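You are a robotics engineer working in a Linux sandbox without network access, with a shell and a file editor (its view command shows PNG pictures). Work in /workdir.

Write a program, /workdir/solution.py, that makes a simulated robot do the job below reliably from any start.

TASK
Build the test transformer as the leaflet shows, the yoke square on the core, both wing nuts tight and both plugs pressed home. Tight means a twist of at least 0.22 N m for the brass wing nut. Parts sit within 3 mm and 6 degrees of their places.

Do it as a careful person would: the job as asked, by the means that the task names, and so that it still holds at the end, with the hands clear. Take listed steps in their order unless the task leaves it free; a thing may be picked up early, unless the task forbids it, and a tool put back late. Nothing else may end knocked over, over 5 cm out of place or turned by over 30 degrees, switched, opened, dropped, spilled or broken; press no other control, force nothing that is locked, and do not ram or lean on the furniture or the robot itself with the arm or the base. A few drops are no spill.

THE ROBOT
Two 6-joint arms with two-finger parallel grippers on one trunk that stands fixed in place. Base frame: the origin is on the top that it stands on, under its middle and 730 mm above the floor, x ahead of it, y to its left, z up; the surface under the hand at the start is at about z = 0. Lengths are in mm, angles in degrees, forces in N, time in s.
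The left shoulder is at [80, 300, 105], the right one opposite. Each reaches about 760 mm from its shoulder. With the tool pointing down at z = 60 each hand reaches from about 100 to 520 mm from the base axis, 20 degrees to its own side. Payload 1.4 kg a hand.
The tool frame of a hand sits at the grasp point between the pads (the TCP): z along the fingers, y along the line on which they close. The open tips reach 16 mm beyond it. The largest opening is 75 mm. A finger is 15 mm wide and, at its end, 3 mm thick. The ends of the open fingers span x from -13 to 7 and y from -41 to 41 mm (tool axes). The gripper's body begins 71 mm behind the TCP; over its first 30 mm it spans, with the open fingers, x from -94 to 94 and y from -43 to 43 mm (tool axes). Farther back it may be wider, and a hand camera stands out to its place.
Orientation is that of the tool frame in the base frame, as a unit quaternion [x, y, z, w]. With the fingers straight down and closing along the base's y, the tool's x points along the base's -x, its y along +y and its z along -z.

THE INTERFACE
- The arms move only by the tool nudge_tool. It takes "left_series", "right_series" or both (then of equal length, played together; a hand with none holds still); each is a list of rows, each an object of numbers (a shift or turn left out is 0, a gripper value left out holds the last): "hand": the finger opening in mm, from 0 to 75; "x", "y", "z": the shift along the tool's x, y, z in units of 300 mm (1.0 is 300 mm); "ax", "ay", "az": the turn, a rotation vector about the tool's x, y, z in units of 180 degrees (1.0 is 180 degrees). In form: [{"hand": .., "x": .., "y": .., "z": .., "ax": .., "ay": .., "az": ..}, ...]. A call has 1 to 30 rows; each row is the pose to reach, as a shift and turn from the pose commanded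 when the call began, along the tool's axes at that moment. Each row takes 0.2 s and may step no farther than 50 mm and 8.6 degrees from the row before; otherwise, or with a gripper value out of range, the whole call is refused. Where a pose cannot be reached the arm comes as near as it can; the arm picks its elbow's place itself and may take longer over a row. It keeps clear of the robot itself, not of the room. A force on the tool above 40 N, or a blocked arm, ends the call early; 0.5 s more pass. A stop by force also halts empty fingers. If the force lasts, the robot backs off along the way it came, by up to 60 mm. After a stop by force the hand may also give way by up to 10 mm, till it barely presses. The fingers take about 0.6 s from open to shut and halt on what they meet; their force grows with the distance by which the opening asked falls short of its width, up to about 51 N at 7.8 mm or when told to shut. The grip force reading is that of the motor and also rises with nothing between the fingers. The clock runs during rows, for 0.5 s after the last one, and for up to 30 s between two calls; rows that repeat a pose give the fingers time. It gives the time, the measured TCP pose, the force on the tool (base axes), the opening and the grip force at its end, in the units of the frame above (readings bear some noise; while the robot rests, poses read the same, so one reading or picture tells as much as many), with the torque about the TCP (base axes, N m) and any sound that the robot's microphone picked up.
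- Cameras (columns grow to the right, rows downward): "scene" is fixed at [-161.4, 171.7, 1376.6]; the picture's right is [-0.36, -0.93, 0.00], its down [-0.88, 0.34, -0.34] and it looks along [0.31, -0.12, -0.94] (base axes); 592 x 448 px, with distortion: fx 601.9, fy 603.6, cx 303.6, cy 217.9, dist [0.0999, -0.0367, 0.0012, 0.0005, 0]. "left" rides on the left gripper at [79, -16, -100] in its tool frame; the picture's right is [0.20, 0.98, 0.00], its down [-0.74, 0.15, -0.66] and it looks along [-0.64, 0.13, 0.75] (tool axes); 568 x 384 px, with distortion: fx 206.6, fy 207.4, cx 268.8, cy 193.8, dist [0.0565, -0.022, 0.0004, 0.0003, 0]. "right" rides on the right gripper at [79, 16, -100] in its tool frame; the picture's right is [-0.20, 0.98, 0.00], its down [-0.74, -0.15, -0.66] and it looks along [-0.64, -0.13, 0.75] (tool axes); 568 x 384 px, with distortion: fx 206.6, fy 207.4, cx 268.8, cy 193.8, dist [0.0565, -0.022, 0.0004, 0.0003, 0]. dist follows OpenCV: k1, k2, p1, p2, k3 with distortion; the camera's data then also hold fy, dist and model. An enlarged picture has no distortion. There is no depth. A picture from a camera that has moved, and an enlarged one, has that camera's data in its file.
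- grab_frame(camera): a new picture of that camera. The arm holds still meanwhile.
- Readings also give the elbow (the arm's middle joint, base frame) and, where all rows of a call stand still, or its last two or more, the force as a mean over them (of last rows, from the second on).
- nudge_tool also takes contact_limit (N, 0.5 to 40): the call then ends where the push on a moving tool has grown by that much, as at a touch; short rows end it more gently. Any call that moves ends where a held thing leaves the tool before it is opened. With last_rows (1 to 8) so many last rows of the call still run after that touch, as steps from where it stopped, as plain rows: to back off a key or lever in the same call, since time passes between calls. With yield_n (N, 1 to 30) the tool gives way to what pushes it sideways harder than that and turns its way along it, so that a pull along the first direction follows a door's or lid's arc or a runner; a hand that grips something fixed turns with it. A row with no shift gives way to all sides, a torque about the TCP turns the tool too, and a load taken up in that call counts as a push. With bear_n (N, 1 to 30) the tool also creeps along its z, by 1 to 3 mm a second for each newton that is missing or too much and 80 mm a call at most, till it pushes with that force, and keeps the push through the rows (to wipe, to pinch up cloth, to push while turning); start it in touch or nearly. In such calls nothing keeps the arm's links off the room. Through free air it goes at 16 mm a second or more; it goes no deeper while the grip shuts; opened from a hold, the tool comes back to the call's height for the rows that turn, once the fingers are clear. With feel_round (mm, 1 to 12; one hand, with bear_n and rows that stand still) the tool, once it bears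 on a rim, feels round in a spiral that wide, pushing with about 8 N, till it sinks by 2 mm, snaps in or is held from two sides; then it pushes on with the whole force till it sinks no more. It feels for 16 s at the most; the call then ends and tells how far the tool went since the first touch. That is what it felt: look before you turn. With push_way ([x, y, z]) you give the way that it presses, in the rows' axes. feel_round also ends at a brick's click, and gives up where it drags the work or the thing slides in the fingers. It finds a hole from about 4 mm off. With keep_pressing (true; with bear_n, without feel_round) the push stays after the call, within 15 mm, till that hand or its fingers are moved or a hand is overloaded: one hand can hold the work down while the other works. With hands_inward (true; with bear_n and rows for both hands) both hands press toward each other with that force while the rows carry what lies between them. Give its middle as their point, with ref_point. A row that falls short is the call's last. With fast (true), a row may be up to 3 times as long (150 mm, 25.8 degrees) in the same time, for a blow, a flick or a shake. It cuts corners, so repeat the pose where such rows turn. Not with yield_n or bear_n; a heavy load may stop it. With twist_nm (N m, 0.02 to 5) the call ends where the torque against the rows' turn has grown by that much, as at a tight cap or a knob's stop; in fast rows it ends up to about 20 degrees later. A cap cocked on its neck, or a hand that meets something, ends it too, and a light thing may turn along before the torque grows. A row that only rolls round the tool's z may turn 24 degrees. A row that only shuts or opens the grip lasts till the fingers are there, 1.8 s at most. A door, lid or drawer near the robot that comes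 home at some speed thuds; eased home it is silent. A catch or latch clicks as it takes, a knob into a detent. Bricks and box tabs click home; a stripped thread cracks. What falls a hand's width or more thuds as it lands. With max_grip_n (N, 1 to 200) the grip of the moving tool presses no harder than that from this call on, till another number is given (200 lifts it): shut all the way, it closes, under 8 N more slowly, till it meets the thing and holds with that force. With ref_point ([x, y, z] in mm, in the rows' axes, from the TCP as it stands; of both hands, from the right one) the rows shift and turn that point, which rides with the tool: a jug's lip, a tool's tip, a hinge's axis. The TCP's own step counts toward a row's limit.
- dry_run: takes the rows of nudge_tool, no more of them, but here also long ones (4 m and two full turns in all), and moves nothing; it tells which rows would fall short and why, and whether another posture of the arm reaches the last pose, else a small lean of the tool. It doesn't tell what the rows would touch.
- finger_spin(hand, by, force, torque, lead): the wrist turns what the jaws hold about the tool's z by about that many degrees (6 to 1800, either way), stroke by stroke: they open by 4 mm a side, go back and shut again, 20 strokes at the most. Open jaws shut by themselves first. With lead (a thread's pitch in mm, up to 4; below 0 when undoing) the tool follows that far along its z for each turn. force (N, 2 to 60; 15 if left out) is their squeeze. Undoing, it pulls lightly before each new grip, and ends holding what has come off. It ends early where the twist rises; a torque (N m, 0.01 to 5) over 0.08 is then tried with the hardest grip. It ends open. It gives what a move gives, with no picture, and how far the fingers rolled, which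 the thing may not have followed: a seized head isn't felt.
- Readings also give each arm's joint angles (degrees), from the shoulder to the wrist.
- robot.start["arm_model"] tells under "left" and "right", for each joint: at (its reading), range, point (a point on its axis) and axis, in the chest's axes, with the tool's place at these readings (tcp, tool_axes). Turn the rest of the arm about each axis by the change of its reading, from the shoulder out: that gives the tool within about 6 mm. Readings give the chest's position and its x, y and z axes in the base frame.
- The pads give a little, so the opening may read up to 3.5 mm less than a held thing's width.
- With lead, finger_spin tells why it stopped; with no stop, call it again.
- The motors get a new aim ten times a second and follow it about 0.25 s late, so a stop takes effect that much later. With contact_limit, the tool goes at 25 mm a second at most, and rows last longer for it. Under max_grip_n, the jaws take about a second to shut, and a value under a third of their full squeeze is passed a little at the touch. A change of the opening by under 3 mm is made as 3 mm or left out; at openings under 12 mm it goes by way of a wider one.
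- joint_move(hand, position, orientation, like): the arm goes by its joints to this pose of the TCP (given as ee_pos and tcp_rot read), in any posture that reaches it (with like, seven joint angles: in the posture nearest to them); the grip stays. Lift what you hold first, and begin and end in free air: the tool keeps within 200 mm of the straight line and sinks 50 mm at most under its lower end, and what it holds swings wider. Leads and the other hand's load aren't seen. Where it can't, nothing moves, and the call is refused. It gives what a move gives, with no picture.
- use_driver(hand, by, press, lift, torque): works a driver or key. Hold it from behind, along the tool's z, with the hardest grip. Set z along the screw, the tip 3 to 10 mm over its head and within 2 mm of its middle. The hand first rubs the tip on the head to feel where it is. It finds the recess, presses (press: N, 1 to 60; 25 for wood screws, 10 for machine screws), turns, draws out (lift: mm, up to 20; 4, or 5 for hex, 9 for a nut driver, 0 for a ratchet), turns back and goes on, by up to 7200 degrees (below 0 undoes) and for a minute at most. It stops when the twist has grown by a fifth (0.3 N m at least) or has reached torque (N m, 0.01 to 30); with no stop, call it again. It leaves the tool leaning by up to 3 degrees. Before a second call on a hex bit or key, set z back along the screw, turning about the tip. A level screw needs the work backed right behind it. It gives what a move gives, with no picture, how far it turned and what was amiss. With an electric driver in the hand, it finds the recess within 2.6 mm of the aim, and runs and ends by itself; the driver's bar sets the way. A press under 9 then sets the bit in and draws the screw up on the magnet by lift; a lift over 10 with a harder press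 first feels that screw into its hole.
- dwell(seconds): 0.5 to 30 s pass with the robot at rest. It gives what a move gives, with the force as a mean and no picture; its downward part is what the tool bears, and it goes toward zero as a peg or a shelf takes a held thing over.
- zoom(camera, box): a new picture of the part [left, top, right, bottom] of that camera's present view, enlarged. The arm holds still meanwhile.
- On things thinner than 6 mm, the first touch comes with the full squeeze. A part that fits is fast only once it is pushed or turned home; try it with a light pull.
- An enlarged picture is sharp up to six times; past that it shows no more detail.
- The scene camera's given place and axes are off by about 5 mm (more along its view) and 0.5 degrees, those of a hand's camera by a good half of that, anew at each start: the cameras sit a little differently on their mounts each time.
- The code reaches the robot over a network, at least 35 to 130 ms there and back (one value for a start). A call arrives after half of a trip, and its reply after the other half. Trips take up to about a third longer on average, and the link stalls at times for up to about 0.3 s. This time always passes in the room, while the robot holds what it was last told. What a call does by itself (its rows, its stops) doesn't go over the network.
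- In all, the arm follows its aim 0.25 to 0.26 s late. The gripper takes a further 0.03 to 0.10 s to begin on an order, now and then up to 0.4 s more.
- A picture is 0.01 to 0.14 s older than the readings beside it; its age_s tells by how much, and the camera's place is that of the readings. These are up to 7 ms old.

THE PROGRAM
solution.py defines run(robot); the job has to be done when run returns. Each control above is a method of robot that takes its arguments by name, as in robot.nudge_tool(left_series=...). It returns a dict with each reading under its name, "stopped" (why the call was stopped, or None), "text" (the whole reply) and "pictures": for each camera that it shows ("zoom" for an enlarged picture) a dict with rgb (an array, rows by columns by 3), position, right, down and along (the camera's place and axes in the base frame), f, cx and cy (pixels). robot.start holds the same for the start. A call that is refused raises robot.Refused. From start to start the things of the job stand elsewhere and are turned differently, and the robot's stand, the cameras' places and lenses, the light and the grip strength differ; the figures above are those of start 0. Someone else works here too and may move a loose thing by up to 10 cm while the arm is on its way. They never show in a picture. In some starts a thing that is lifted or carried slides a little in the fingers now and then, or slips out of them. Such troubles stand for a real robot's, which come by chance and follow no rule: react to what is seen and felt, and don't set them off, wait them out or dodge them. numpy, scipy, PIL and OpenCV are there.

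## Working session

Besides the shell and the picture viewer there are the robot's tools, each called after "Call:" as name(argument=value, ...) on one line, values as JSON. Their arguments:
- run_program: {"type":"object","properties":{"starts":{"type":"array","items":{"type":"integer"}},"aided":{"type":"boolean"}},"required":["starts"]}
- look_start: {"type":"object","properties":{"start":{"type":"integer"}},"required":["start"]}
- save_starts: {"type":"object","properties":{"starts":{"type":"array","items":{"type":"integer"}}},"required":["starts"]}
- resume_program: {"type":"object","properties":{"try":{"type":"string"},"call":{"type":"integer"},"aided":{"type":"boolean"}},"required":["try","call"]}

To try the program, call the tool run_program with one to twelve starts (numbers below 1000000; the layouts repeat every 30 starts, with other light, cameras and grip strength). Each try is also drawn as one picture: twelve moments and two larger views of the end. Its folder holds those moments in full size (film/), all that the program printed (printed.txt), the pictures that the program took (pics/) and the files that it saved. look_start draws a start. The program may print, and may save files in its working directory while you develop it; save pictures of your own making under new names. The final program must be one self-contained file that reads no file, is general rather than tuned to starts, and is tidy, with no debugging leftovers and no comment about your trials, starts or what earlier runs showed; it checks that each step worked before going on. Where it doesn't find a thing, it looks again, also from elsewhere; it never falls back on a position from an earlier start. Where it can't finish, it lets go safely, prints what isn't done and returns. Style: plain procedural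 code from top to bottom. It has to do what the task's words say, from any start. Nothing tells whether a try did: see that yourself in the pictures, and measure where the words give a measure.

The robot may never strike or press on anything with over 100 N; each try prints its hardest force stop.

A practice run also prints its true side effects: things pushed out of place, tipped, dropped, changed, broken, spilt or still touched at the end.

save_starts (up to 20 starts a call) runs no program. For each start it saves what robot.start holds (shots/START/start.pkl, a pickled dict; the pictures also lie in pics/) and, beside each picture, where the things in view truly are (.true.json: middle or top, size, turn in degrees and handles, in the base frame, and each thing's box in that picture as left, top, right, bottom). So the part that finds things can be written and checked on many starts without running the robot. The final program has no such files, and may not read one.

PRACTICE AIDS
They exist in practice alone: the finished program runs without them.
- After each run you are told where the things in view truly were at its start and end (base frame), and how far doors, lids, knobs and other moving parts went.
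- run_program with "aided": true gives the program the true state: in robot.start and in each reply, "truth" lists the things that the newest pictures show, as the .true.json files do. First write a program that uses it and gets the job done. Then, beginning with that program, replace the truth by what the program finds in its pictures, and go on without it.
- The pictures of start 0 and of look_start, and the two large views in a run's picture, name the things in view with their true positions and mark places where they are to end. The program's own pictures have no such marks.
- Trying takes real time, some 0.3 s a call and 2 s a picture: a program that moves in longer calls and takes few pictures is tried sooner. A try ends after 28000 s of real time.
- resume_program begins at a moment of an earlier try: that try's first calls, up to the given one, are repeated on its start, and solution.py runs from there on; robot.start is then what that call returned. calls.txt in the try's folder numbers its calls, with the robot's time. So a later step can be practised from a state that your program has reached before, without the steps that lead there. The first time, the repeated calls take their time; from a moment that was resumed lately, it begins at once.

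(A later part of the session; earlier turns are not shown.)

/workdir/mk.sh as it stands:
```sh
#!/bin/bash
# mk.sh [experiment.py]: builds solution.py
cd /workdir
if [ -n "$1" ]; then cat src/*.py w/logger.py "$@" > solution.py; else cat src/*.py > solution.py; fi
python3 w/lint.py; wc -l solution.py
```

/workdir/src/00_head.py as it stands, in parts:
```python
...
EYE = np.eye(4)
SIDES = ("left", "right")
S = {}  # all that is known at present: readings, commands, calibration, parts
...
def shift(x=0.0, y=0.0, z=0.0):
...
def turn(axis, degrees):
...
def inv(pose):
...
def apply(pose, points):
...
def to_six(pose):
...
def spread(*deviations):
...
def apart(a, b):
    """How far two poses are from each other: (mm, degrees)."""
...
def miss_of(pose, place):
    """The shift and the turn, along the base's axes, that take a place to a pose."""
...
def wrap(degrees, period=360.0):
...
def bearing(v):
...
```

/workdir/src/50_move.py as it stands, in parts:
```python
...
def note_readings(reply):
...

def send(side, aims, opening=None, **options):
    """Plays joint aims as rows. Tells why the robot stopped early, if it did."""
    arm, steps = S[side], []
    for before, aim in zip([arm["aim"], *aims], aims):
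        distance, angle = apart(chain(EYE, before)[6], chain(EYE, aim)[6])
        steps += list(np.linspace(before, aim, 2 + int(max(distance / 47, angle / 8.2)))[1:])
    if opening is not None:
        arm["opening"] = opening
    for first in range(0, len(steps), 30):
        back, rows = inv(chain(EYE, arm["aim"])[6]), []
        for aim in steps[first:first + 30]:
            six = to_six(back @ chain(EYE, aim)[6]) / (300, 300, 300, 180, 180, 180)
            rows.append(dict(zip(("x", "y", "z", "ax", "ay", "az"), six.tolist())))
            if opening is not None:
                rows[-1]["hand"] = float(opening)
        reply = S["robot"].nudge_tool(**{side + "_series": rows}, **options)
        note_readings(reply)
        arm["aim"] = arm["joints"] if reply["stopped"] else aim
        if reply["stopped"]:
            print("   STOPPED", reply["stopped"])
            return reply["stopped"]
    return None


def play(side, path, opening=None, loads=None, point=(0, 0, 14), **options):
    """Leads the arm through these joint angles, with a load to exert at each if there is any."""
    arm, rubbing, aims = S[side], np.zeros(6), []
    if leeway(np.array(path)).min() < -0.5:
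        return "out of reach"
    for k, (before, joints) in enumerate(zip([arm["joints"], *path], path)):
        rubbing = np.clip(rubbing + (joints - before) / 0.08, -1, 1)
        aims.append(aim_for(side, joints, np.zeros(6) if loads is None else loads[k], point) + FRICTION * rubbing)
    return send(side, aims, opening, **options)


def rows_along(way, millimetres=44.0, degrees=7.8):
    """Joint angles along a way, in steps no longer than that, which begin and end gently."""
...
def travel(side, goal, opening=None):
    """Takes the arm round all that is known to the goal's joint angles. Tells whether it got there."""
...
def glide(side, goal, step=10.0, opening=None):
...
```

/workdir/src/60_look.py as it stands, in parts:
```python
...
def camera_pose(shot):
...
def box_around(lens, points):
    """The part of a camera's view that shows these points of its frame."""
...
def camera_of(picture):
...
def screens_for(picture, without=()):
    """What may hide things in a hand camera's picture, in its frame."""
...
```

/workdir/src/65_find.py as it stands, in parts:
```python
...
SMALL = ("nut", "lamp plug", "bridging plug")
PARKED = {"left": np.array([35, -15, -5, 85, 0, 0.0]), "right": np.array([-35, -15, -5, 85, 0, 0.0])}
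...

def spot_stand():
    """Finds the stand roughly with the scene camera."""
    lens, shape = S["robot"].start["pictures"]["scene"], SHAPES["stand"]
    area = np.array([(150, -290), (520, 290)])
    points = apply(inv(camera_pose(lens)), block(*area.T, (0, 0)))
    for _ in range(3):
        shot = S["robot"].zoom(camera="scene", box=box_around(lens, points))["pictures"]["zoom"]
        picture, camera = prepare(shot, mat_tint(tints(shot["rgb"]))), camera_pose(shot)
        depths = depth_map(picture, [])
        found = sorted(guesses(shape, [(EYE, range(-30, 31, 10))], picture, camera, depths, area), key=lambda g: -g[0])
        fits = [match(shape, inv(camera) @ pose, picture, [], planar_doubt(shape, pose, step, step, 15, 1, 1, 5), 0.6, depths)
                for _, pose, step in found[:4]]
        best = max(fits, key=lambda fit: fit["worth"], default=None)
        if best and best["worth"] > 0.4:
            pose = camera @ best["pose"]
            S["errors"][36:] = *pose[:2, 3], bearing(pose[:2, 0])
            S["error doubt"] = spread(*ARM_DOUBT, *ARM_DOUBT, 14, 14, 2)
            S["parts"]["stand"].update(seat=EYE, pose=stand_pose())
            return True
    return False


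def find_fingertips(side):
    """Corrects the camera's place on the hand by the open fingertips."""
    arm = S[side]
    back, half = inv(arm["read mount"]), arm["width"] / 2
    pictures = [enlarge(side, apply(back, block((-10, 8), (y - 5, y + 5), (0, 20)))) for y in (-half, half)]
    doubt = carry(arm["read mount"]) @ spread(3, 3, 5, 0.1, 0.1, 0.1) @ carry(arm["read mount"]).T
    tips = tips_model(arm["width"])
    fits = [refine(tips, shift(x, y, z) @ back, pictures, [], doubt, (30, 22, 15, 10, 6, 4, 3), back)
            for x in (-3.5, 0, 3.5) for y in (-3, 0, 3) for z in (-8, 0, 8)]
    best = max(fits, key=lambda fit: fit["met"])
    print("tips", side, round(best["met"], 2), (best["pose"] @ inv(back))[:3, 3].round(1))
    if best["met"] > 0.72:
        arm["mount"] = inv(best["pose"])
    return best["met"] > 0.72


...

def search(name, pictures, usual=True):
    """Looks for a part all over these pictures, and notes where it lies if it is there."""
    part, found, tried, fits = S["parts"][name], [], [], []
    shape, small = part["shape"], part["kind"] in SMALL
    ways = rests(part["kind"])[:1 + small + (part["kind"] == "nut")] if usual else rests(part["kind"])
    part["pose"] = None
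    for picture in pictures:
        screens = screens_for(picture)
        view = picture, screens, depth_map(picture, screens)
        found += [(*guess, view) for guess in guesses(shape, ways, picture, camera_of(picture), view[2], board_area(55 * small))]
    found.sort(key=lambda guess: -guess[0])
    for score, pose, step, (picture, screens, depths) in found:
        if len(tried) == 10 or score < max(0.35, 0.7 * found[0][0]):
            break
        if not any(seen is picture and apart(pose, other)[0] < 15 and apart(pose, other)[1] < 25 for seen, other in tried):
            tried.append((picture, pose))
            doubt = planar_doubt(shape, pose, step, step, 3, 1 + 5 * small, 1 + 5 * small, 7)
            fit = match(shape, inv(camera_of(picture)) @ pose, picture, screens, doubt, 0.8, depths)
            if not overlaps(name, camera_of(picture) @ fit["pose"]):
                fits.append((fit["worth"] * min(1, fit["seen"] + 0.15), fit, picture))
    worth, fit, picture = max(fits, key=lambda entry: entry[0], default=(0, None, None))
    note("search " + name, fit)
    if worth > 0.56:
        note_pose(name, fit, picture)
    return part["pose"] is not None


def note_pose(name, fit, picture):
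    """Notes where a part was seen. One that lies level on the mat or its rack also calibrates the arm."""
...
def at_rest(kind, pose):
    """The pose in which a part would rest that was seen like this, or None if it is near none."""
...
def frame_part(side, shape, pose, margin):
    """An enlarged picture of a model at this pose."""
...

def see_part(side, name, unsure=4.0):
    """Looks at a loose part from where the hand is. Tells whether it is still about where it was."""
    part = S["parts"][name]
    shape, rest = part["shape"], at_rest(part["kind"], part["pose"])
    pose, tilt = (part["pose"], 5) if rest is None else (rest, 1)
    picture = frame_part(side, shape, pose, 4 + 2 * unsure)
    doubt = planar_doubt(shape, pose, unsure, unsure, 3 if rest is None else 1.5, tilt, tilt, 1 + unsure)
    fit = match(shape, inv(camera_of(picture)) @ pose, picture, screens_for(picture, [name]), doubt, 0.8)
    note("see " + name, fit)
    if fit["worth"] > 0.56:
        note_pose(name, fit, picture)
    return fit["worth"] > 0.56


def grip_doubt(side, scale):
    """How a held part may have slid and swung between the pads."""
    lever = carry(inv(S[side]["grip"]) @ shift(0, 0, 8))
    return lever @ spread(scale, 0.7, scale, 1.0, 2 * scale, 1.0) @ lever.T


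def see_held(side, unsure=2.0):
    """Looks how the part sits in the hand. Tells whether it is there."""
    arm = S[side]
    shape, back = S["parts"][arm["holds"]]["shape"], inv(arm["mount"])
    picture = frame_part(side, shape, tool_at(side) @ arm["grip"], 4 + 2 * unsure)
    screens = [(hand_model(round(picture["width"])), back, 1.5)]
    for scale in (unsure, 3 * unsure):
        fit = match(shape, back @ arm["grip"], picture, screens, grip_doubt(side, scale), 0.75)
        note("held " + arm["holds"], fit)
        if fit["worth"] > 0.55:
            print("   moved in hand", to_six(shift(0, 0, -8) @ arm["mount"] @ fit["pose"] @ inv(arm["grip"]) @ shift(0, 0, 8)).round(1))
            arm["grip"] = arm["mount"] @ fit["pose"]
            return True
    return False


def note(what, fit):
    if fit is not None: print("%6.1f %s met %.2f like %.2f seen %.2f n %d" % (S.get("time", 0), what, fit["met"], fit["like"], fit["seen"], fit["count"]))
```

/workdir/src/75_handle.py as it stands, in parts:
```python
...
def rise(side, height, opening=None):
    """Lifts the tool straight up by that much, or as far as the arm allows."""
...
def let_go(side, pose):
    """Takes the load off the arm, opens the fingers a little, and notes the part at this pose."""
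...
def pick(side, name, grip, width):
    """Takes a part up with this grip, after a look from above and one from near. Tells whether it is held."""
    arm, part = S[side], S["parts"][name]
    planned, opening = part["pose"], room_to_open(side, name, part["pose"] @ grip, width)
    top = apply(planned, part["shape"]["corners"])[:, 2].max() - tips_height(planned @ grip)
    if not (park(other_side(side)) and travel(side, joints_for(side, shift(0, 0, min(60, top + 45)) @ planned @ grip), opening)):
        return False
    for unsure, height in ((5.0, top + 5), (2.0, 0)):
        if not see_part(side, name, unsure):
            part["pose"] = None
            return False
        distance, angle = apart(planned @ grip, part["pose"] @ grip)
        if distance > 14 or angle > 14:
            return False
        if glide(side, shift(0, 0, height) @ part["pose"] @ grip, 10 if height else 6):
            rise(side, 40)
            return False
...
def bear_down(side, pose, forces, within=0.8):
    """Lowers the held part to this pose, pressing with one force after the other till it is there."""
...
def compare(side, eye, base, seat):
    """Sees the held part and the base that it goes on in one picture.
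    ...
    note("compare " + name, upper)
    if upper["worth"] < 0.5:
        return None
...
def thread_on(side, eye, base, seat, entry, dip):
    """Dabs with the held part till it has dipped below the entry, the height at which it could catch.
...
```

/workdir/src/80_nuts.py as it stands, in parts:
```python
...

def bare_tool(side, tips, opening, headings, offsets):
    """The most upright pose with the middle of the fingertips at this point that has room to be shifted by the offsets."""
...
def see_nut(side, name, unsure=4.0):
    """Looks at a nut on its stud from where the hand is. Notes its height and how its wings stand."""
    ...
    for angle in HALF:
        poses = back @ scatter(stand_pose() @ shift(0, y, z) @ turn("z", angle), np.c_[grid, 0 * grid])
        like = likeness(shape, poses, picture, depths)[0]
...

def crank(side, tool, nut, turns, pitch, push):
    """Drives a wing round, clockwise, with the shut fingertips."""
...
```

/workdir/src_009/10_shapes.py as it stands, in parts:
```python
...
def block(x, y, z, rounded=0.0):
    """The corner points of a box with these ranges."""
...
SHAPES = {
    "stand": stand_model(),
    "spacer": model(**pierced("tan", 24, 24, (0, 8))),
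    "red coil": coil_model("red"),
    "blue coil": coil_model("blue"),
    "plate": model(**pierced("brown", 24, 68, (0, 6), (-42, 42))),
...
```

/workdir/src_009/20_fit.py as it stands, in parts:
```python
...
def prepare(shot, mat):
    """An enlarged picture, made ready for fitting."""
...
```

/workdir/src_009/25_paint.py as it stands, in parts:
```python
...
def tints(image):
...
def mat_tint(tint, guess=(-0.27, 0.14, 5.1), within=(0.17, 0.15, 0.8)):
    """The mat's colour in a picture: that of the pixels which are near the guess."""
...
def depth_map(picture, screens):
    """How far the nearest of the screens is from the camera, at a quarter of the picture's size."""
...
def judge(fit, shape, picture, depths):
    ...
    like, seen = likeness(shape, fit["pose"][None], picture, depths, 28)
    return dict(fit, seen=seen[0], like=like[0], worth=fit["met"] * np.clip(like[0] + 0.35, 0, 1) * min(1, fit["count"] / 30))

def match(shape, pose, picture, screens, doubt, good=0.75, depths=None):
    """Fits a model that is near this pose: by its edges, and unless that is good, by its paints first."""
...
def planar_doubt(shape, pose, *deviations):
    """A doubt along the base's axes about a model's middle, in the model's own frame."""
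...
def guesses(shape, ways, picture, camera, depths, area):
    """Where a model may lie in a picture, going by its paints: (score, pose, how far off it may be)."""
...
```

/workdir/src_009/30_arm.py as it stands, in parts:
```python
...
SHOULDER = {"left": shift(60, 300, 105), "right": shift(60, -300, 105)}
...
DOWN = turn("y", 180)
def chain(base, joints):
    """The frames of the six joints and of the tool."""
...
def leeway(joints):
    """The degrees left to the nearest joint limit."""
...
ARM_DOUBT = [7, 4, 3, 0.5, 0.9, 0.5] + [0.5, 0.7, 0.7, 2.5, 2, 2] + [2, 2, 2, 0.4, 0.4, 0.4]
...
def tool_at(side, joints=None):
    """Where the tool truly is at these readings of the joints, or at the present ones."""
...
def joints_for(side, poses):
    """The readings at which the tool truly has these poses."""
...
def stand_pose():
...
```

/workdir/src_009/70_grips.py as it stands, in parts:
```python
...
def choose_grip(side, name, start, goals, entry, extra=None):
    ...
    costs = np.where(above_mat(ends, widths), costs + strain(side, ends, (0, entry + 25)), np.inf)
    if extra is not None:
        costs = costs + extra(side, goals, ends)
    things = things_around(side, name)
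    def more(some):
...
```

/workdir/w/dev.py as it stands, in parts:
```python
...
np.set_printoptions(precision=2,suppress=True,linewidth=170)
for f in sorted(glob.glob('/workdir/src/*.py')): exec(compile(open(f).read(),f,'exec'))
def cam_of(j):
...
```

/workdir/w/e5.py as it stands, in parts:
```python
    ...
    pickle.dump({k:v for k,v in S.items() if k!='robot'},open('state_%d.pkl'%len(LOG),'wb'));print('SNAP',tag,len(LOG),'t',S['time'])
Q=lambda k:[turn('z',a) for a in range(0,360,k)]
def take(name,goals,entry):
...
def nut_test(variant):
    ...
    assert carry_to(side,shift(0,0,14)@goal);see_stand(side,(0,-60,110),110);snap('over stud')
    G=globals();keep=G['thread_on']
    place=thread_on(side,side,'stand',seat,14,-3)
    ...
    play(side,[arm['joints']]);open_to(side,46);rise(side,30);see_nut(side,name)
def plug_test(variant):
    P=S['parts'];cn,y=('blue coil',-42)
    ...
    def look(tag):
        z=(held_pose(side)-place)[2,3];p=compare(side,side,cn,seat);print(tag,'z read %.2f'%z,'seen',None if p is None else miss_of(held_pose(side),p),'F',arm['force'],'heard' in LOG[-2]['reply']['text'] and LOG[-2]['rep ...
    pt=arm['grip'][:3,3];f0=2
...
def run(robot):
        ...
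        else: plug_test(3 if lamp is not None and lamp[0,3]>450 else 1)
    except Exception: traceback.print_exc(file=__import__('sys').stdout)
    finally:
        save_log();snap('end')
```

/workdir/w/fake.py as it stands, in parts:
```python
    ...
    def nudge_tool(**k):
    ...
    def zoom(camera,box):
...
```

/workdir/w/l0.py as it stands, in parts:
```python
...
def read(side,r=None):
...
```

View /workdir/w/a.png

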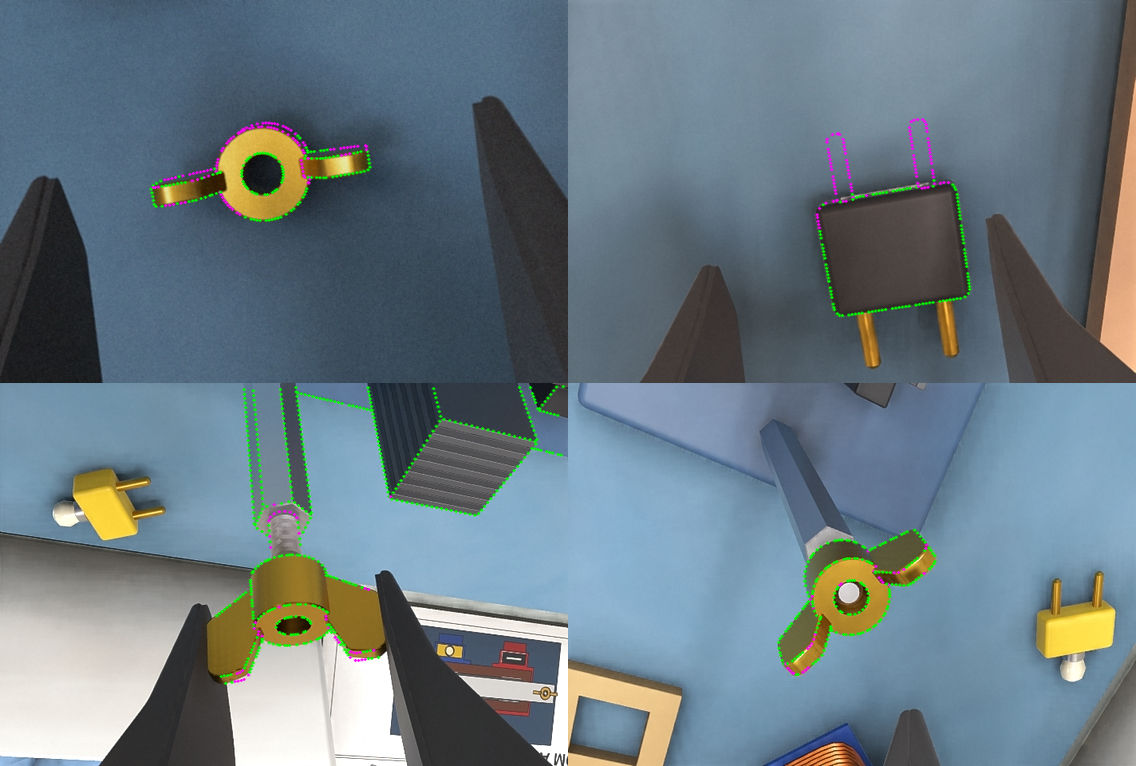

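```bash
cd /workdir && python3 - <<'E'
def sub(p,a,b,n=1):
    p='/workdir/src/'+p;s=open(p).read();assert a in s,a;open(p,'w').write(s.replace(a,b) if n==0 else s.replace(a,b,n))
def cut(p,a,b,new):
    p='/workdir/src/'+p;s=open(p).read();i=s.index(a);j=s.index(b,i) if b else len(s);open(p,'w').write(s[:i]+new+s[j:])
cut('50_move.py','def send(','def play(','''def send(side, aims, opening=None, fast=False):
    """Plays joint aims as rows, with one opening or one for each. Tells why the robot stopped early, if it did."""
    arm, steps = S[side], []
    for before, aim, hand in zip([arm["aim"], *aims], aims, np.broadcast_to(opening, len(aims))):
        distance, angle = apart(chain(EYE, before)[6], chain(EYE, aim)[6])
        count = 1 + int(max(distance / 47, angle / (25 if fast else 8.2)))
        steps += [(step, hand) for step in np.linspace(before, aim, count + 1)[1:]]
    for first in range(0, len(steps), 30):
        back, rows = inv(chain(EYE, arm["aim"])[6]), []
        for aim, hand in steps[first:first + 30]:
            six = to_six(back @ chain(EYE, aim)[6]) / (300, 300, 300, 180, 180, 180)
            rows.append(dict(zip(("x", "y", "z", "ax", "ay", "az"), six.tolist())))
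            if hand is not None:
                rows[-1]["hand"] = arm["opening"] = float(hand)
        reply = S["robot"].nudge_tool(**{side + "_series": rows}, **({"fast": True} if fast else {}))
        note_readings(reply)
        arm["aim"] = arm["joints"] if reply["stopped"] else aim
        if reply["stopped"]:
            note("STOPPED " + reply["stopped"])
            return reply["stopped"]
    return None


''')
sub('50_move.py','point=(0, 0, 14), **options):','point=(0, 0, 14), fast=False):')
sub('50_move.py','send(side, aims, opening, **options)','send(side, aims, opening, fast)')
cut('65_find.py','def spot_stand','def find_fingertips','''def spot_stand():
    """Finds the stand roughly with the scene camera. The arms make way if they hide it."""
    lens, shape = S["robot"].start["pictures"]["scene"], SHAPES["stand"]
    area = np.array([(150, -290), (520, 290)])
    points = apply(inv(camera_pose(lens)), block(*area.T, (0, 0)))
    for outward in (None, 0, 40, -30):
        for side, s in zip(SIDES, (1, -1)):
            if outward is not None:
                raised = np.r_[S[side]["joints"][0], PARKED[side][1:]]
                play(side, rows_along([S[side]["joints"], raised, PARKED[side] + (s * outward, 0, 0, 0, 0, 0)]))
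        shot = S["robot"].zoom(camera="scene", box=box_around(lens, points))["pictures"]["zoom"]
        picture, camera = prepare(shot, mat_tint(tints(shot["rgb"]))), camera_pose(shot)
        depths = depth_map(picture, [])
        found = sorted(guesses(shape, [(EYE, range(-30, 31, 10))], picture, camera, depths, area), key=lambda g: -g[0])
        fits = [match(shape, inv(camera) @ pose, picture, [], planar_doubt(shape, pose, step, step, 15, 1, 1, 5), 0.6, depths)
                for _, pose, step in found[:4]]
        best = max(fits, key=lambda fit: fit["worth"], default=None)
        note("spot", best)
        if best and best["worth"] > 0.45:
            pose = camera @ best["pose"]
            S["errors"][36:] = *pose[:2, 3], bearing(pose[:2, 0])
            S["error doubt"] = spread(*ARM_DOUBT, *ARM_DOUBT, 14, 14, 2)
            S["parts"]["stand"].update(seat=EYE, pose=stand_pose())
            return True
    return False


''')
cut('65_find.py','def see_part','def grip_doubt','''def see_part(side, name, unsure=4.0):
    """Looks at a loose part from where the hand is. Tells whether it is still about where it was."""
    part = S["parts"][name]
    shape, rest = part["shape"], at_rest(part["kind"], part["pose"])
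    pose, tilt = (part["pose"], 5) if rest is None else (rest, 1)
    anew = unsure > 3 and part["kind"] in SMALL
    picture = frame_part(side, shape, pose, 4 + 2 * unsure + 8 * anew)
    doubt = planar_doubt(shape, pose, unsure, unsure, 3 if rest is None else 1.5, tilt, tilt, 1 + unsure)
    fit = match(shape, inv(camera_of(picture)) @ pose, picture, screens_for(picture, [name]), doubt, 0.8)
    note("see " + name, fit)
    if anew and fit["worth"] < 0.8:
        return search(name, [picture], False, [(fit["worth"], fit, picture)])
    if fit["worth"] > 0.56:
        note_pose(name, fit, picture)
    return fit["worth"] > 0.56


''')
sub('65_find.py','def search(name, pictures, usual=True):','def search(name, pictures, usual=True, fits=()):')
sub('65_find.py','S["parts"][name], [], [], []','S["parts"][name], [], [], list(fits)')
cut('65_find.py','def note(',None,'''def note(what, fit=None, *more):
    if isinstance(fit, dict): print("%6.1f %s met %.2f like %.2f seen %.2f n %d" % (S.get("time", 0), what, fit["met"], fit["like"], fit["seen"], fit["count"]))
    else: print("%6.1f" % S.get("time", 0), what, *([] if fit is None else [fit]), *more)


''')
sub('25_paint.py','''    return dict(fit, seen=seen[0], like=like[0], worth=fit["met"] * np.clip(like[0] + 0.35, 0, 1) * min(1, fit["count"] / 30))''',
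'''    worth = (fit["met"] * np.clip(like[0] + 0.35, 0, 1) + 0.4 * max(like[0] - 0.65, 0)) * min(1, fit["count"] / 30)
    return dict(fit, seen=seen[0], like=like[0], worth=worth)''')
sub('70_grips.py','''    if extra is not None:
        costs = costs + extra(side, goals, ends)''','''    overlook = ends[..., 2, :3] @ (S[side]["mount"][:3, 3] - (0, 0, 10))
    costs += np.where(overlook > 45, np.maximum(75 - overlook, 0) / 6, np.inf)
    if extra is not None:
        costs = costs + extra(side, goals, ends)''')
sub('75_handle.py','''        if not see_part(side, name, unsure):
            part["pose"] = None
            return False''','''        if not see_part(side, name, unsure) and height:
            part["pose"] = None
            return False''')
sub('75_handle.py','''    if upper["worth"] < 0.5:''','''    if upper["met"] < 0.55 or upper["worth"] < 0.35:''')
sub('65_find.py','''        if fit["worth"] > 0.55:
            print("   moved''','''        if fit["worth"] > 0.55 or (fit["met"] > 0.68 and fit["worth"] > 0.4):
            print("   moved''')
cut('80_nuts.py','def crank',None,'''def wing_grip(side, nut, roll):
    """The most upright tool pose at this roll that has the wings' tips of a nut between the pads."""
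    outward = bearing(nut[:3, 3] - SHOULDER[side][:3, 3])
    tilts = np.array([turn("z", outward) @ turn("y", -tilt) @ turn("z", roll) @ DOWN for tilt in range(41)])
    tools = shift(*nut[:3, 3] + (0, 0, 13.5)) @ tilts @ shift(1, 0, -10)
    return tools[np.argmax(leeway(joints_for(side, shift(0, 0, 4) @ tools)) > 2)]


def wing_roll(side, nut, low):
    """The roll, from low to half a turn above it, at which the fingers close along the wings."""
    return low + (bearing(nut[:2, 0]) - bearing(nut[:3, 3] - SHOULDER[side][:3, 3]) - low) % 180


def rolling(side, nut, first, last):
    """Joint angles that roll the hand round a nut."""
    rolls = np.linspace(first, last, int(abs(last - first) / 20) + 2)
    return [joints_for(side, wing_grip(side, nut, roll)) for roll in rolls]


def stroke(side, nut, roll):
    """Turns a nut by up to half a turn in a light grip, which slips once it is tight, and rolls back.

    Gives the roll at which the hand ends.
    """
    last = max(roll - 184, -94)
    way_in = joints_for(side, wing_grip(side, nut, roll))
    turning, back = rolling(side, nut, roll, last), rolling(side, nut, last, last + 184)
    path = [way_in] * 3 + turning + [turning[-1]] * 2 + back + [back[-1]]
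    gripping = len(turning) + 3
    openings = [NUT_CLEAR] + [NUT_GRIP] * gripping + [NUT_CLEAR] * (len(path) - gripping - 1)
    loads = [np.array([0, 0, -1.0, 0, 0, -0.05]) * (3 <= k < gripping) for k in range(len(path))]
    play(side, path, openings, loads, fast=True)
    return last + 184


def tighten(side, nut, roll, twist=0.55):
    """Twists a nut in the hardest grip till it yields no more. Tells whether it withstood the twist."""
    arm = S[side]
    play(side, [joints_for(side, wing_grip(side, nut, roll))] * 5, [NUT_CLEAR] * 2 + [0] * 3)
    first, turned, firm = tool_at(side), 0.0, False
    axis = shift(*apply(first, (-1, 0, 10)))
    while 28 < arm["width"] < 38 and not firm and turned > -25:
        joints = joints_for(side, axis @ turn("z", turned) @ inv(axis) @ first)
        if play(side, [joints] * 2, loads=[np.array([0, 0, 0, 0, 0, -twist])] * 2, point=(-1, 0, 10)):
            break
        before, turned = turned, miss_of(tool_at(side), first)[5]
        firm = before - turned < 0.5
        note("twist", twist, "turned %.2f" % turned, arm["moment"], arm["width"])
    play(side, [arm["joints"]] * 3, [0, NUT_CLEAR, NUT_CLEAR])
    return firm


''')
sub('80_nuts.py','def bare_tool','''NUT_CLEAR, NUT_GRIP = 52, 31.5  # the openings for passing round the wings and for a light grip on them


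def bare_tool''')
sub('80_nuts.py','''shift(0, y, z) @ turn("z", angle), np.c_''','''shift(0, y, z) @ turn("z", angle), np.c_''')
E
cat > w/logger.py <<'E'


# ---- development logging
import pickle, time, types, traceback, builtins, io
LOG = []
NOTES = []
def print(*a, **k):
    f = io.StringIO(); builtins.print(*a, file=f, end=''); NOTES.append('%4d ' % len(LOG) + f.getvalue())
def logged(robot):
    out = types.SimpleNamespace(start=robot.start, Refused=robot.Refused)
    def wrap_(name):
        def f(**k):
            t = time.time(); c = time.process_time()
            r = getattr(robot, name)(**k)
            LOG.append(dict(name=name, args=k, reply={a: b for a, b in r.items() if a != 'pictures'},
                            pics={c: {a: b for a, b in p.items() if a != 'rgb'} for c, p in r.get('pictures', {}).items()},
                            real=time.time() - t, cpu=c, aim={s: S[s].get('aim') for s in SIDES if s in S}))
            if 'heard' in r.get('text', ''): print('HEARD', r['text'][r['text'].index('heard'):][:40].split('\n')[0])
            return r
        return f
    for n in ('nudge_tool', 'zoom', 'grab_frame', 'dwell', 'joint_move', 'dry_run', 'finger_spin'):
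        setattr(out, n, wrap_(n))
    return out
def snap(tag):
    st = {k: v for k, v in S.items() if k != 'robot'}
    st['parts'] = {n: {k: v for k, v in p.items() if k != 'shape'} for n, p in S['parts'].items()}
    pickle.dump(st, open('state_%d.pkl' % len(LOG), 'wb')); print('SNAP', tag, 't', S['time'])
def save_log():
    pickle.dump(LOG, open('log.pkl', 'wb')); open('notes.txt', 'w').write('\n'.join(NOTES) + '\n')
np.set_printoptions(precision=2, suppress=True, linewidth=170)
E
python3 - <<'E'
s=open('/workdir/w/e5.py').read()
s=s[s.index('Q=lambda'):]
a=s.index('    G=globals();keep');b=s.index('def plug_test')
s=s[:a]+'''    place=thread_on(side,side,'stand',seat,14,3);z=bear_down(side,shift(0,0,6)@place,[1.5,3]);print('down',z)
    h=shift(0,0,6+z)@place;let_go(side,h);P[name]['seat']=inv(stand_pose())@h;rise(side,30);snap('released')
    roll=wing_roll(side,h,-70);print('roll',roll)
    assert travel(side,joints_for(side,shift(0,0,26)@wing_grip(side,h,roll) if leeway(joints_for(side,shift(0,0,26)@wing_grip(side,h,roll)))>0 else wing_grip(side,shift(0,0,26)@h,roll)),NUT_CLEAR)
    still=0;at=None
    for k in range(40):
        nut=see_nut(side,name)
        if nut is None: return
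        roll=wing_roll(side,nut,-70);print('roll %.1f'%roll,'hand',miss_of(tool_at(side),wing_grip(side,nut,roll)),'tilt %.0f'%np.degrees(np.arccos(-tool_at(side)[2,2])))
        if k and abs(wrap(roll-expect,180))>25: break
        if at is None: glide(side,wing_grip(side,nut,roll))
        else: play(side,rolling(side,nut,at,roll),fast=True) if abs(at-roll)>15 else None
        at=stroke(side,nut,roll);expect=at-4
    snap('down')
    for tw in(.3,.55,.8,1.1,1.5):
        play(side,rolling(side,nut,at,roll),fast=True)
        print('firm',tighten(side,nut,roll,tw));at=roll
        nut=see_nut(side,name);roll=wing_roll(side,nut,-70);print('roll %.1f'%roll)
    rise(side,30)
'''+s[b:]
s=s.replace("traceback.print_exc(file=__import__('sys').stdout)","print(traceback.format_exc())").replace("save_log();snap('end')","snap('end');save_log()")
s=s.replace("'heard' in LOG[-2]['reply']['text'] and LOG[-2]['reply']['text'][-60:]","''")
open('/workdir/w/e6.py','w').write(s)
E
./mk.sh w/e6.py
```

```text
unused: []
twice: []
1733 solution.py
```

Call:
run_program(starts=[0,22,2,5,6])

```text
start 0: the program ran to its end; ended at 242 s after 139 calls; force stops 0; side effects: none; picture: runs/011_start0/film.png
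truly, at the start (base frame, mm): fibre spacer middle [270.0, 175.0, 14.0], turned -90.0 degrees; red coil middle [358.0, 192.0, 35.0], turned -65.0 degrees; fibre spacer middle [319.0, -221.0, 14.0], turned 92.0 degrees; blue coil middle [422.0, -224.0, 35.0], turned 139.0 degrees; insulating plate middle [280.0, 335.0, 25.0], turned -90.0 degrees; iron yoke middle [380.0, 335.0, 23.0], turned -86.0 degrees; clamp bar middle [455.0, 270.0, 26.0], turned -90.0 degrees; brass wing nut middle [327.0, -280.0, 18.0], turned 179.0 degrees; brass wing nut middle [270.0, -340.0, 20.0], turned -60.0 degrees; bridging plug middle [415.0, -301.0, 17.0], turned -35.0 degrees; lamp plug middle [492.0, -114.0, 17.0], turned 30.0 degrees; black measuring lead middle [461.0, 472.0, 2.0]; yellow measuring lead middle [462.0, -472.0, 2.0]; transformer leaflet middle [645.0, 228.0, 133.0], turned -90.0 degrees; red measuring lead middle [461.0, 525.0, 2.0]; blue measuring lead middle [461.0, -525.0, 2.0]
truly, at the end (base frame, mm): fibre spacer middle [270.0, 175.0, 14.0], turned -90.0 degrees; red coil middle [358.0, 192.0, 35.0], turned -65.0 degrees; fibre spacer middle [319.0, -221.0, 14.0], turned 92.0 degrees; blue coil middle [422.0, -224.0, 35.0], turned 139.0 degrees; insulating plate middle [280.0, 335.0, 25.0], turned -90.0 degrees; iron yoke middle [380.0, 335.0, 23.0], turned -86.0 degrees; clamp bar middle [455.0, 270.0, 26.0], turned -90.0 degrees; brass wing nut middle [324.0, -280.0, 17.0], turned 179.0 degrees; brass wing nut middle [345.0, -90.0, 164.0], turned -23.0 degrees; bridging plug middle [415.0, -301.0, 17.0], turned -35.0 degrees; lamp plug middle [492.0, -114.0, 17.0], turned 30.0 degrees; transformer stand middle [345.0, 0.0, 89.0], turned -90.0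 degrees; transformer kit board middle [365.0, 0.0, 13.0], turned -90.0 degrees; blue antistatic t-shirt middle [635.0, -117.0, 49.0], its own corners (two of the hem, then the upper outer ends) [[543.0, -126.0, 10.0], [645.0, -98.0, 7.0], [554.0, -246.0, 17.0], [567.0, -58.0, 6.0]], the middle of its top edge [743.0, -149.0, 10.0], 12% lying open; washing basket middle [643.0, -140.0, 60.0], turned -90.0 degrees; black measuring lead middle [461.0, 472.0, 2.0]

start 22: the program ran to its end; ended at 223 s after 117 calls; force stops 0; side effects: none; picture: runs/011_start22/film.png
truly, at the start (base frame, mm): fibre spacer middle [270.0, 75.0, 14.0], turned -90.0 degrees; red coil middle [358.0, 92.0, 35.0], turned -65.0 degrees; fibre spacer middle [258.0, -301.0, 14.0], turned 93.0 degrees; blue coil middle [357.0, -292.0, 35.0], turned -110.0 degrees; insulating plate middle [280.0, 235.0, 25.0], turned -90.0 degrees; iron yoke middle [380.0, 235.0, 23.0], turned -86.0 degrees; clamp bar middle [455.0, 170.0, 26.0], turned -90.0 degrees; brass wing nut middle [270.0, -370.0, 20.0], turned -120.0 degrees; brass wing nut middle [314.0, -386.0, 18.0], turned 66.0 degrees; bridging plug middle [405.0, -411.0, 17.0], turned -170.0 degrees; lamp plug middle [427.0, -461.0, 17.0], turned -64.0 degrees; black measuring lead middle [461.0, 372.0, 2.0]; red measuring lead middle [461.0, 425.0, 2.0]; transformer stand middle [345.0, -100.0, 89.0], turned -90.0 degrees; transformer kit board middle [365.0, -100.0, 13.0], turned -90.0 degrees; black test plug middle [592.0, 358.0, 7.0], turned -90.0 degrees
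truly, at the end (base frame, mm): fibre spacer middle [270.0, 75.0, 14.0], turned -90.0 degrees; red coil middle [358.0, 92.0, 35.0], turned -65.0 degrees; fibre spacer middle [258.0, -301.0, 14.0], turned 93.0 degrees; blue coil middle [357.0, -292.0, 35.0], turned -110.0 degrees; insulating plate middle [280.0, 235.0, 25.0], turned -90.0 degrees; iron yoke middle [380.0, 235.0, 23.0], turned -86.0 degrees; clamp bar middle [455.0, 170.0, 26.0], turned -90.0 degrees; brass wing nut middle [345.0, -190.0, 164.0], turned -60.0 degrees; brass wing nut middle [314.0, -383.0, 17.0], turned 66.0 degrees; bridging plug middle [405.0, -411.0, 17.0], turned -170.0 degrees; lamp plug middle [427.0, -461.0, 17.0], turned -64.0 degrees; transformer stand middle [345.0, -100.0, 89.0], turned -90.0 degrees; transformer kit board middle [365.0, -100.0, 13.0], turned -90.0 degrees; blue antistatic t-shirt middle [635.0, -217.0, 49.0], its own corners (two of the hem, then the upper outer ends) [[543.0, -226.0, 10.0], [645.0, -198.0, 7.0], [554.0, -346.0, 17.0], [567.0, -158.0, 6.0]], the middle of its top edge [743.0, -249.0, 10.0], 12% lying open; red measuring lead middle [461.0, 425.0, 2.0]; washing basket middle [643.0, -240.0, 60.0], turned -90.0 degrees

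start 2: the program ran to its end; ended at 140 s after 98 calls; force stops 2, the hardest at 41 N; side effects: none; picture: runs/011_start2/film.png
truly, at the start (base frame, mm): fibre spacer middle [259.0, 255.0, 14.0], turned 76.0 degrees; red coil middle [358.0, 242.0, 35.0], turned -65.0 degrees; fibre spacer middle [264.0, -165.0, 14.0], turned 126.0 degrees; blue coil middle [357.0, -142.0, 35.0], turned -110.0 degrees; insulating plate middle [280.0, 385.0, 25.0], turned -90.0 degrees; iron yoke middle [380.0, 385.0, 23.0], turned -86.0 degrees; clamp bar middle [455.0, 320.0, 26.0], turned -90.0 degrees; brass wing nut middle [332.0, -220.0, 18.0], turned -143.0 degrees; brass wing nut middle [335.0, -291.0, 18.0], turned -99.0 degrees; bridging plug middle [430.0, -271.0, 17.0], turned 12.0 degrees; lamp plug middle [423.0, -374.0, 17.0], turned -119.0 degrees; yellow measuring lead middle [462.0, -422.0, 2.0]; blue measuring lead middle [461.0, -475.0, 2.0]; transformer leaflet middle [645.0, 278.0, 133.0], turned -90.0 degrees; yellow test plug middle [592.0, -408.0, 7.0], turned -90.0 degrees; black measuring lead middle [461.0, 522.0, 2.0]
truly, at the end (base frame, mm): fibre spacer middle [259.0, 255.0, 14.0], turned 76.0 degrees; red coil middle [358.0, 242.0, 35.0], turned -65.0 degrees; fibre spacer middle [264.0, -165.0, 14.0], turned 126.0 degrees; blue coil middle [337.0, 9.0, 79.0], turned -92.0 degrees; insulating plate middle [280.0, 385.0, 25.0], turned -90.0 degrees; iron yoke middle [380.0, 385.0, 23.0], turned -86.0 degrees; clamp bar middle [455.0, 320.0, 26.0], turned -90.0 degrees; brass wing nut middle [334.0, -219.0, 17.0], turned -143.0 degrees; brass wing nut middle [335.0, -288.0, 17.0], turned -99.0 degrees; bridging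 plug middle [310.0, 17.0, 125.0], turned -100.0 degrees; lamp plug middle [423.0, -374.0, 17.0], turned -119.0 degrees; transformer stand middle [345.0, 50.0, 89.0], turned -90.0 degrees; transformer kit board middle [365.0, 50.0, 13.0], turned -90.0 degrees; black measuring lead middle [461.0, 522.0, 2.0]; blue antistatic t-shirt middle [635.0, -67.0, 49.0], its own corners (two of the hem, then the upper outer ends) [[543.0, -76.0, 10.0], [645.0, -48.0, 7.0], [554.0, -196.0, 17.0], [567.0, -8.0, 6.0]], the middle of its top edge [743.0, -99.0, 10.0], 12% lying open; red measuring lead middle [461.0, 575.0, 2.0]

start 5: the program ran to its end; ended at 81 s after 40 calls; force stops 0; side effects: none; picture: runs/011_start5/film.png
truly, at the start (base frame, mm): fibre spacer middle [270.0, 125.0, 14.0], turned -90.0 degrees; red coil middle [358.0, 142.0, 35.0], turned -65.0 degrees; fibre spacer middle [344.0, -246.0, 14.0], turned 175.0 degrees; blue coil middle [422.0, -263.0, 35.0], turned -20.0 degrees; insulating plate middle [280.0, 285.0, 25.0], turned -90.0 degrees; iron yoke middle [380.0, 285.0, 23.0], turned -86.0 degrees; clamp bar middle [455.0, 220.0, 26.0], turned -90.0 degrees; brass wing nut middle [414.0, -387.0, 18.0], turned -24.0 degrees; brass wing nut middle [267.0, -305.0, 18.0], turned -118.0 degrees; bridging plug middle [319.0, -398.0, 17.0], turned 129.0 degrees; lamp plug middle [422.0, -460.0, 17.0], turned 123.0 degrees; black measuring lead middle [461.0, 422.0, 2.0]; red measuring lead middle [461.0, 475.0, 2.0]; black test plug middle [592.0, 408.0, 7.0], turned -90.0 degrees; yellow measuring lead middle [462.0, -522.0, 2.0]; transformer stand middle [345.0, -50.0, 89.0], turned -90.0 degrees
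truly, at the end (base frame, mm): fibre spacer middle [270.0, 125.0, 14.0], turned -90.0 degrees; red coil middle [358.0, 142.0, 35.0], turned -65.0 degrees; fibre spacer middle [344.0, -246.0, 14.0], turned 175.0 degrees; blue coil middle [337.0, -92.0, 79.0], turned -90.0 degrees; insulating plate middle [280.0, 285.0, 25.0], turned -90.0 degrees; iron yoke middle [380.0, 285.0, 23.0], turned -86.0 degrees; clamp bar middle [455.0, 220.0, 26.0], turned -90.0 degrees; brass wing nut middle [417.0, -388.0, 17.0], turned -25.0 degrees; brass wing nut middle [266.0, -307.0, 17.0], turned -118.0 degrees; bridging plug middle [319.0, -398.0, 17.0], turned 129.0 degrees; lamp plug middle [422.0, -460.0, 17.0], turned 123.0 degrees; transformer stand middle [345.0, -50.0, 89.0], turned -90.0 degrees; transformer kit board middle [365.0, -50.0, 13.0], turned -90.0 degrees; black measuring lead middle [461.0, 422.0, 2.0]; red measuring lead middle [461.0, 475.0, 2.0]; blue antistatic t-shirt middle [635.0, -167.0, 49.0], its own corners (two of the hem, then the upper outer ends) [[543.0, -176.0, 10.0], [645.0, -148.0, 7.0], [554.0, -296.0, 17.0], [567.0, -108.0, 6.0]], the middle of its top edge [743.0, -199.0, 10.0], 12% lying open

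start 6: the program ran to its end; ended at 30 s after 24 calls; force stops 0; side effects: none; picture: runs/011_start6/film.png
truly, at the start (base frame, mm): fibre spacer middle [270.0, 125.0, 14.0], turned -90.0 degrees; red coil middle [384.0, 150.0, 35.0], turned 174.0 degrees; fibre spacer middle [270.0, -225.0, 14.0], turned -90.0 degrees; blue coil middle [367.0, -266.0, 35.0], turned -6.0 degrees; insulating plate middle [280.0, 285.0, 25.0], turned -90.0 degrees; iron yoke middle [380.0, 285.0, 23.0], turned -86.0 degrees; clamp bar middle [455.0, 220.0, 26.0], turned -90.0 degrees; brass wing nut middle [401.0, -190.0, 18.0], turned -165.0 degrees; brass wing nut middle [331.0, -348.0, 18.0], turned 103.0 degrees; bridging plug middle [413.0, -400.0, 17.0], turned -117.0 degrees; lamp plug middle [472.0, -369.0, 17.0], turned 14.0 degrees; black measuring lead middle [461.0, 422.0, 2.0]; red measuring lead middle [461.0, 475.0, 2.0]; black test plug middle [592.0, 408.0, 7.0], turned -90.0 degrees; yellow measuring lead middle [462.0, -522.0, 2.0]; transformer stand middle [345.0, -50.0, 89.0], turned -90.0 degrees
truly, at the end (base frame, mm): red coil middle [384.0, 150.0, 35.0], turned 174.0 degrees; fibre spacer middle [270.0, -225.0, 14.0], turned -90.0 degrees; blue coil middle [367.0, -266.0, 35.0], turned -6.0 degrees; insulating plate middle [280.0, 285.0, 25.0], turned -90.0 degrees; iron yoke middle [380.0, 285.0, 23.0], turned -86.0 degrees; clamp bar middle [455.0, 220.0, 26.0], turned -90.0 degrees; brass wing nut middle [401.0, -190.0, 18.0], turned -165.0 degrees; brass wing nut middle [331.0, -348.0, 18.0], turned 103.0 degrees; bridging plug middle [413.0, -400.0, 17.0], turned -117.0 degrees; lamp plug middle [472.0, -369.0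, 17.0], turned 14.0 degrees; transformer stand middle [345.0, -50.0, 89.0], turned -90.0 degrees; transformer kit board middle [365.0, -50.0, 13.0], turned -90.0 degrees; yellow measuring lead middle [462.0, -522.0, 2.0]; black measuring lead middle [461.0, 422.0, 2.0]; red measuring lead middle [461.0, 475.0, 2.0]; blue measuring lead middle [461.0, -575.0, 2.0]
```

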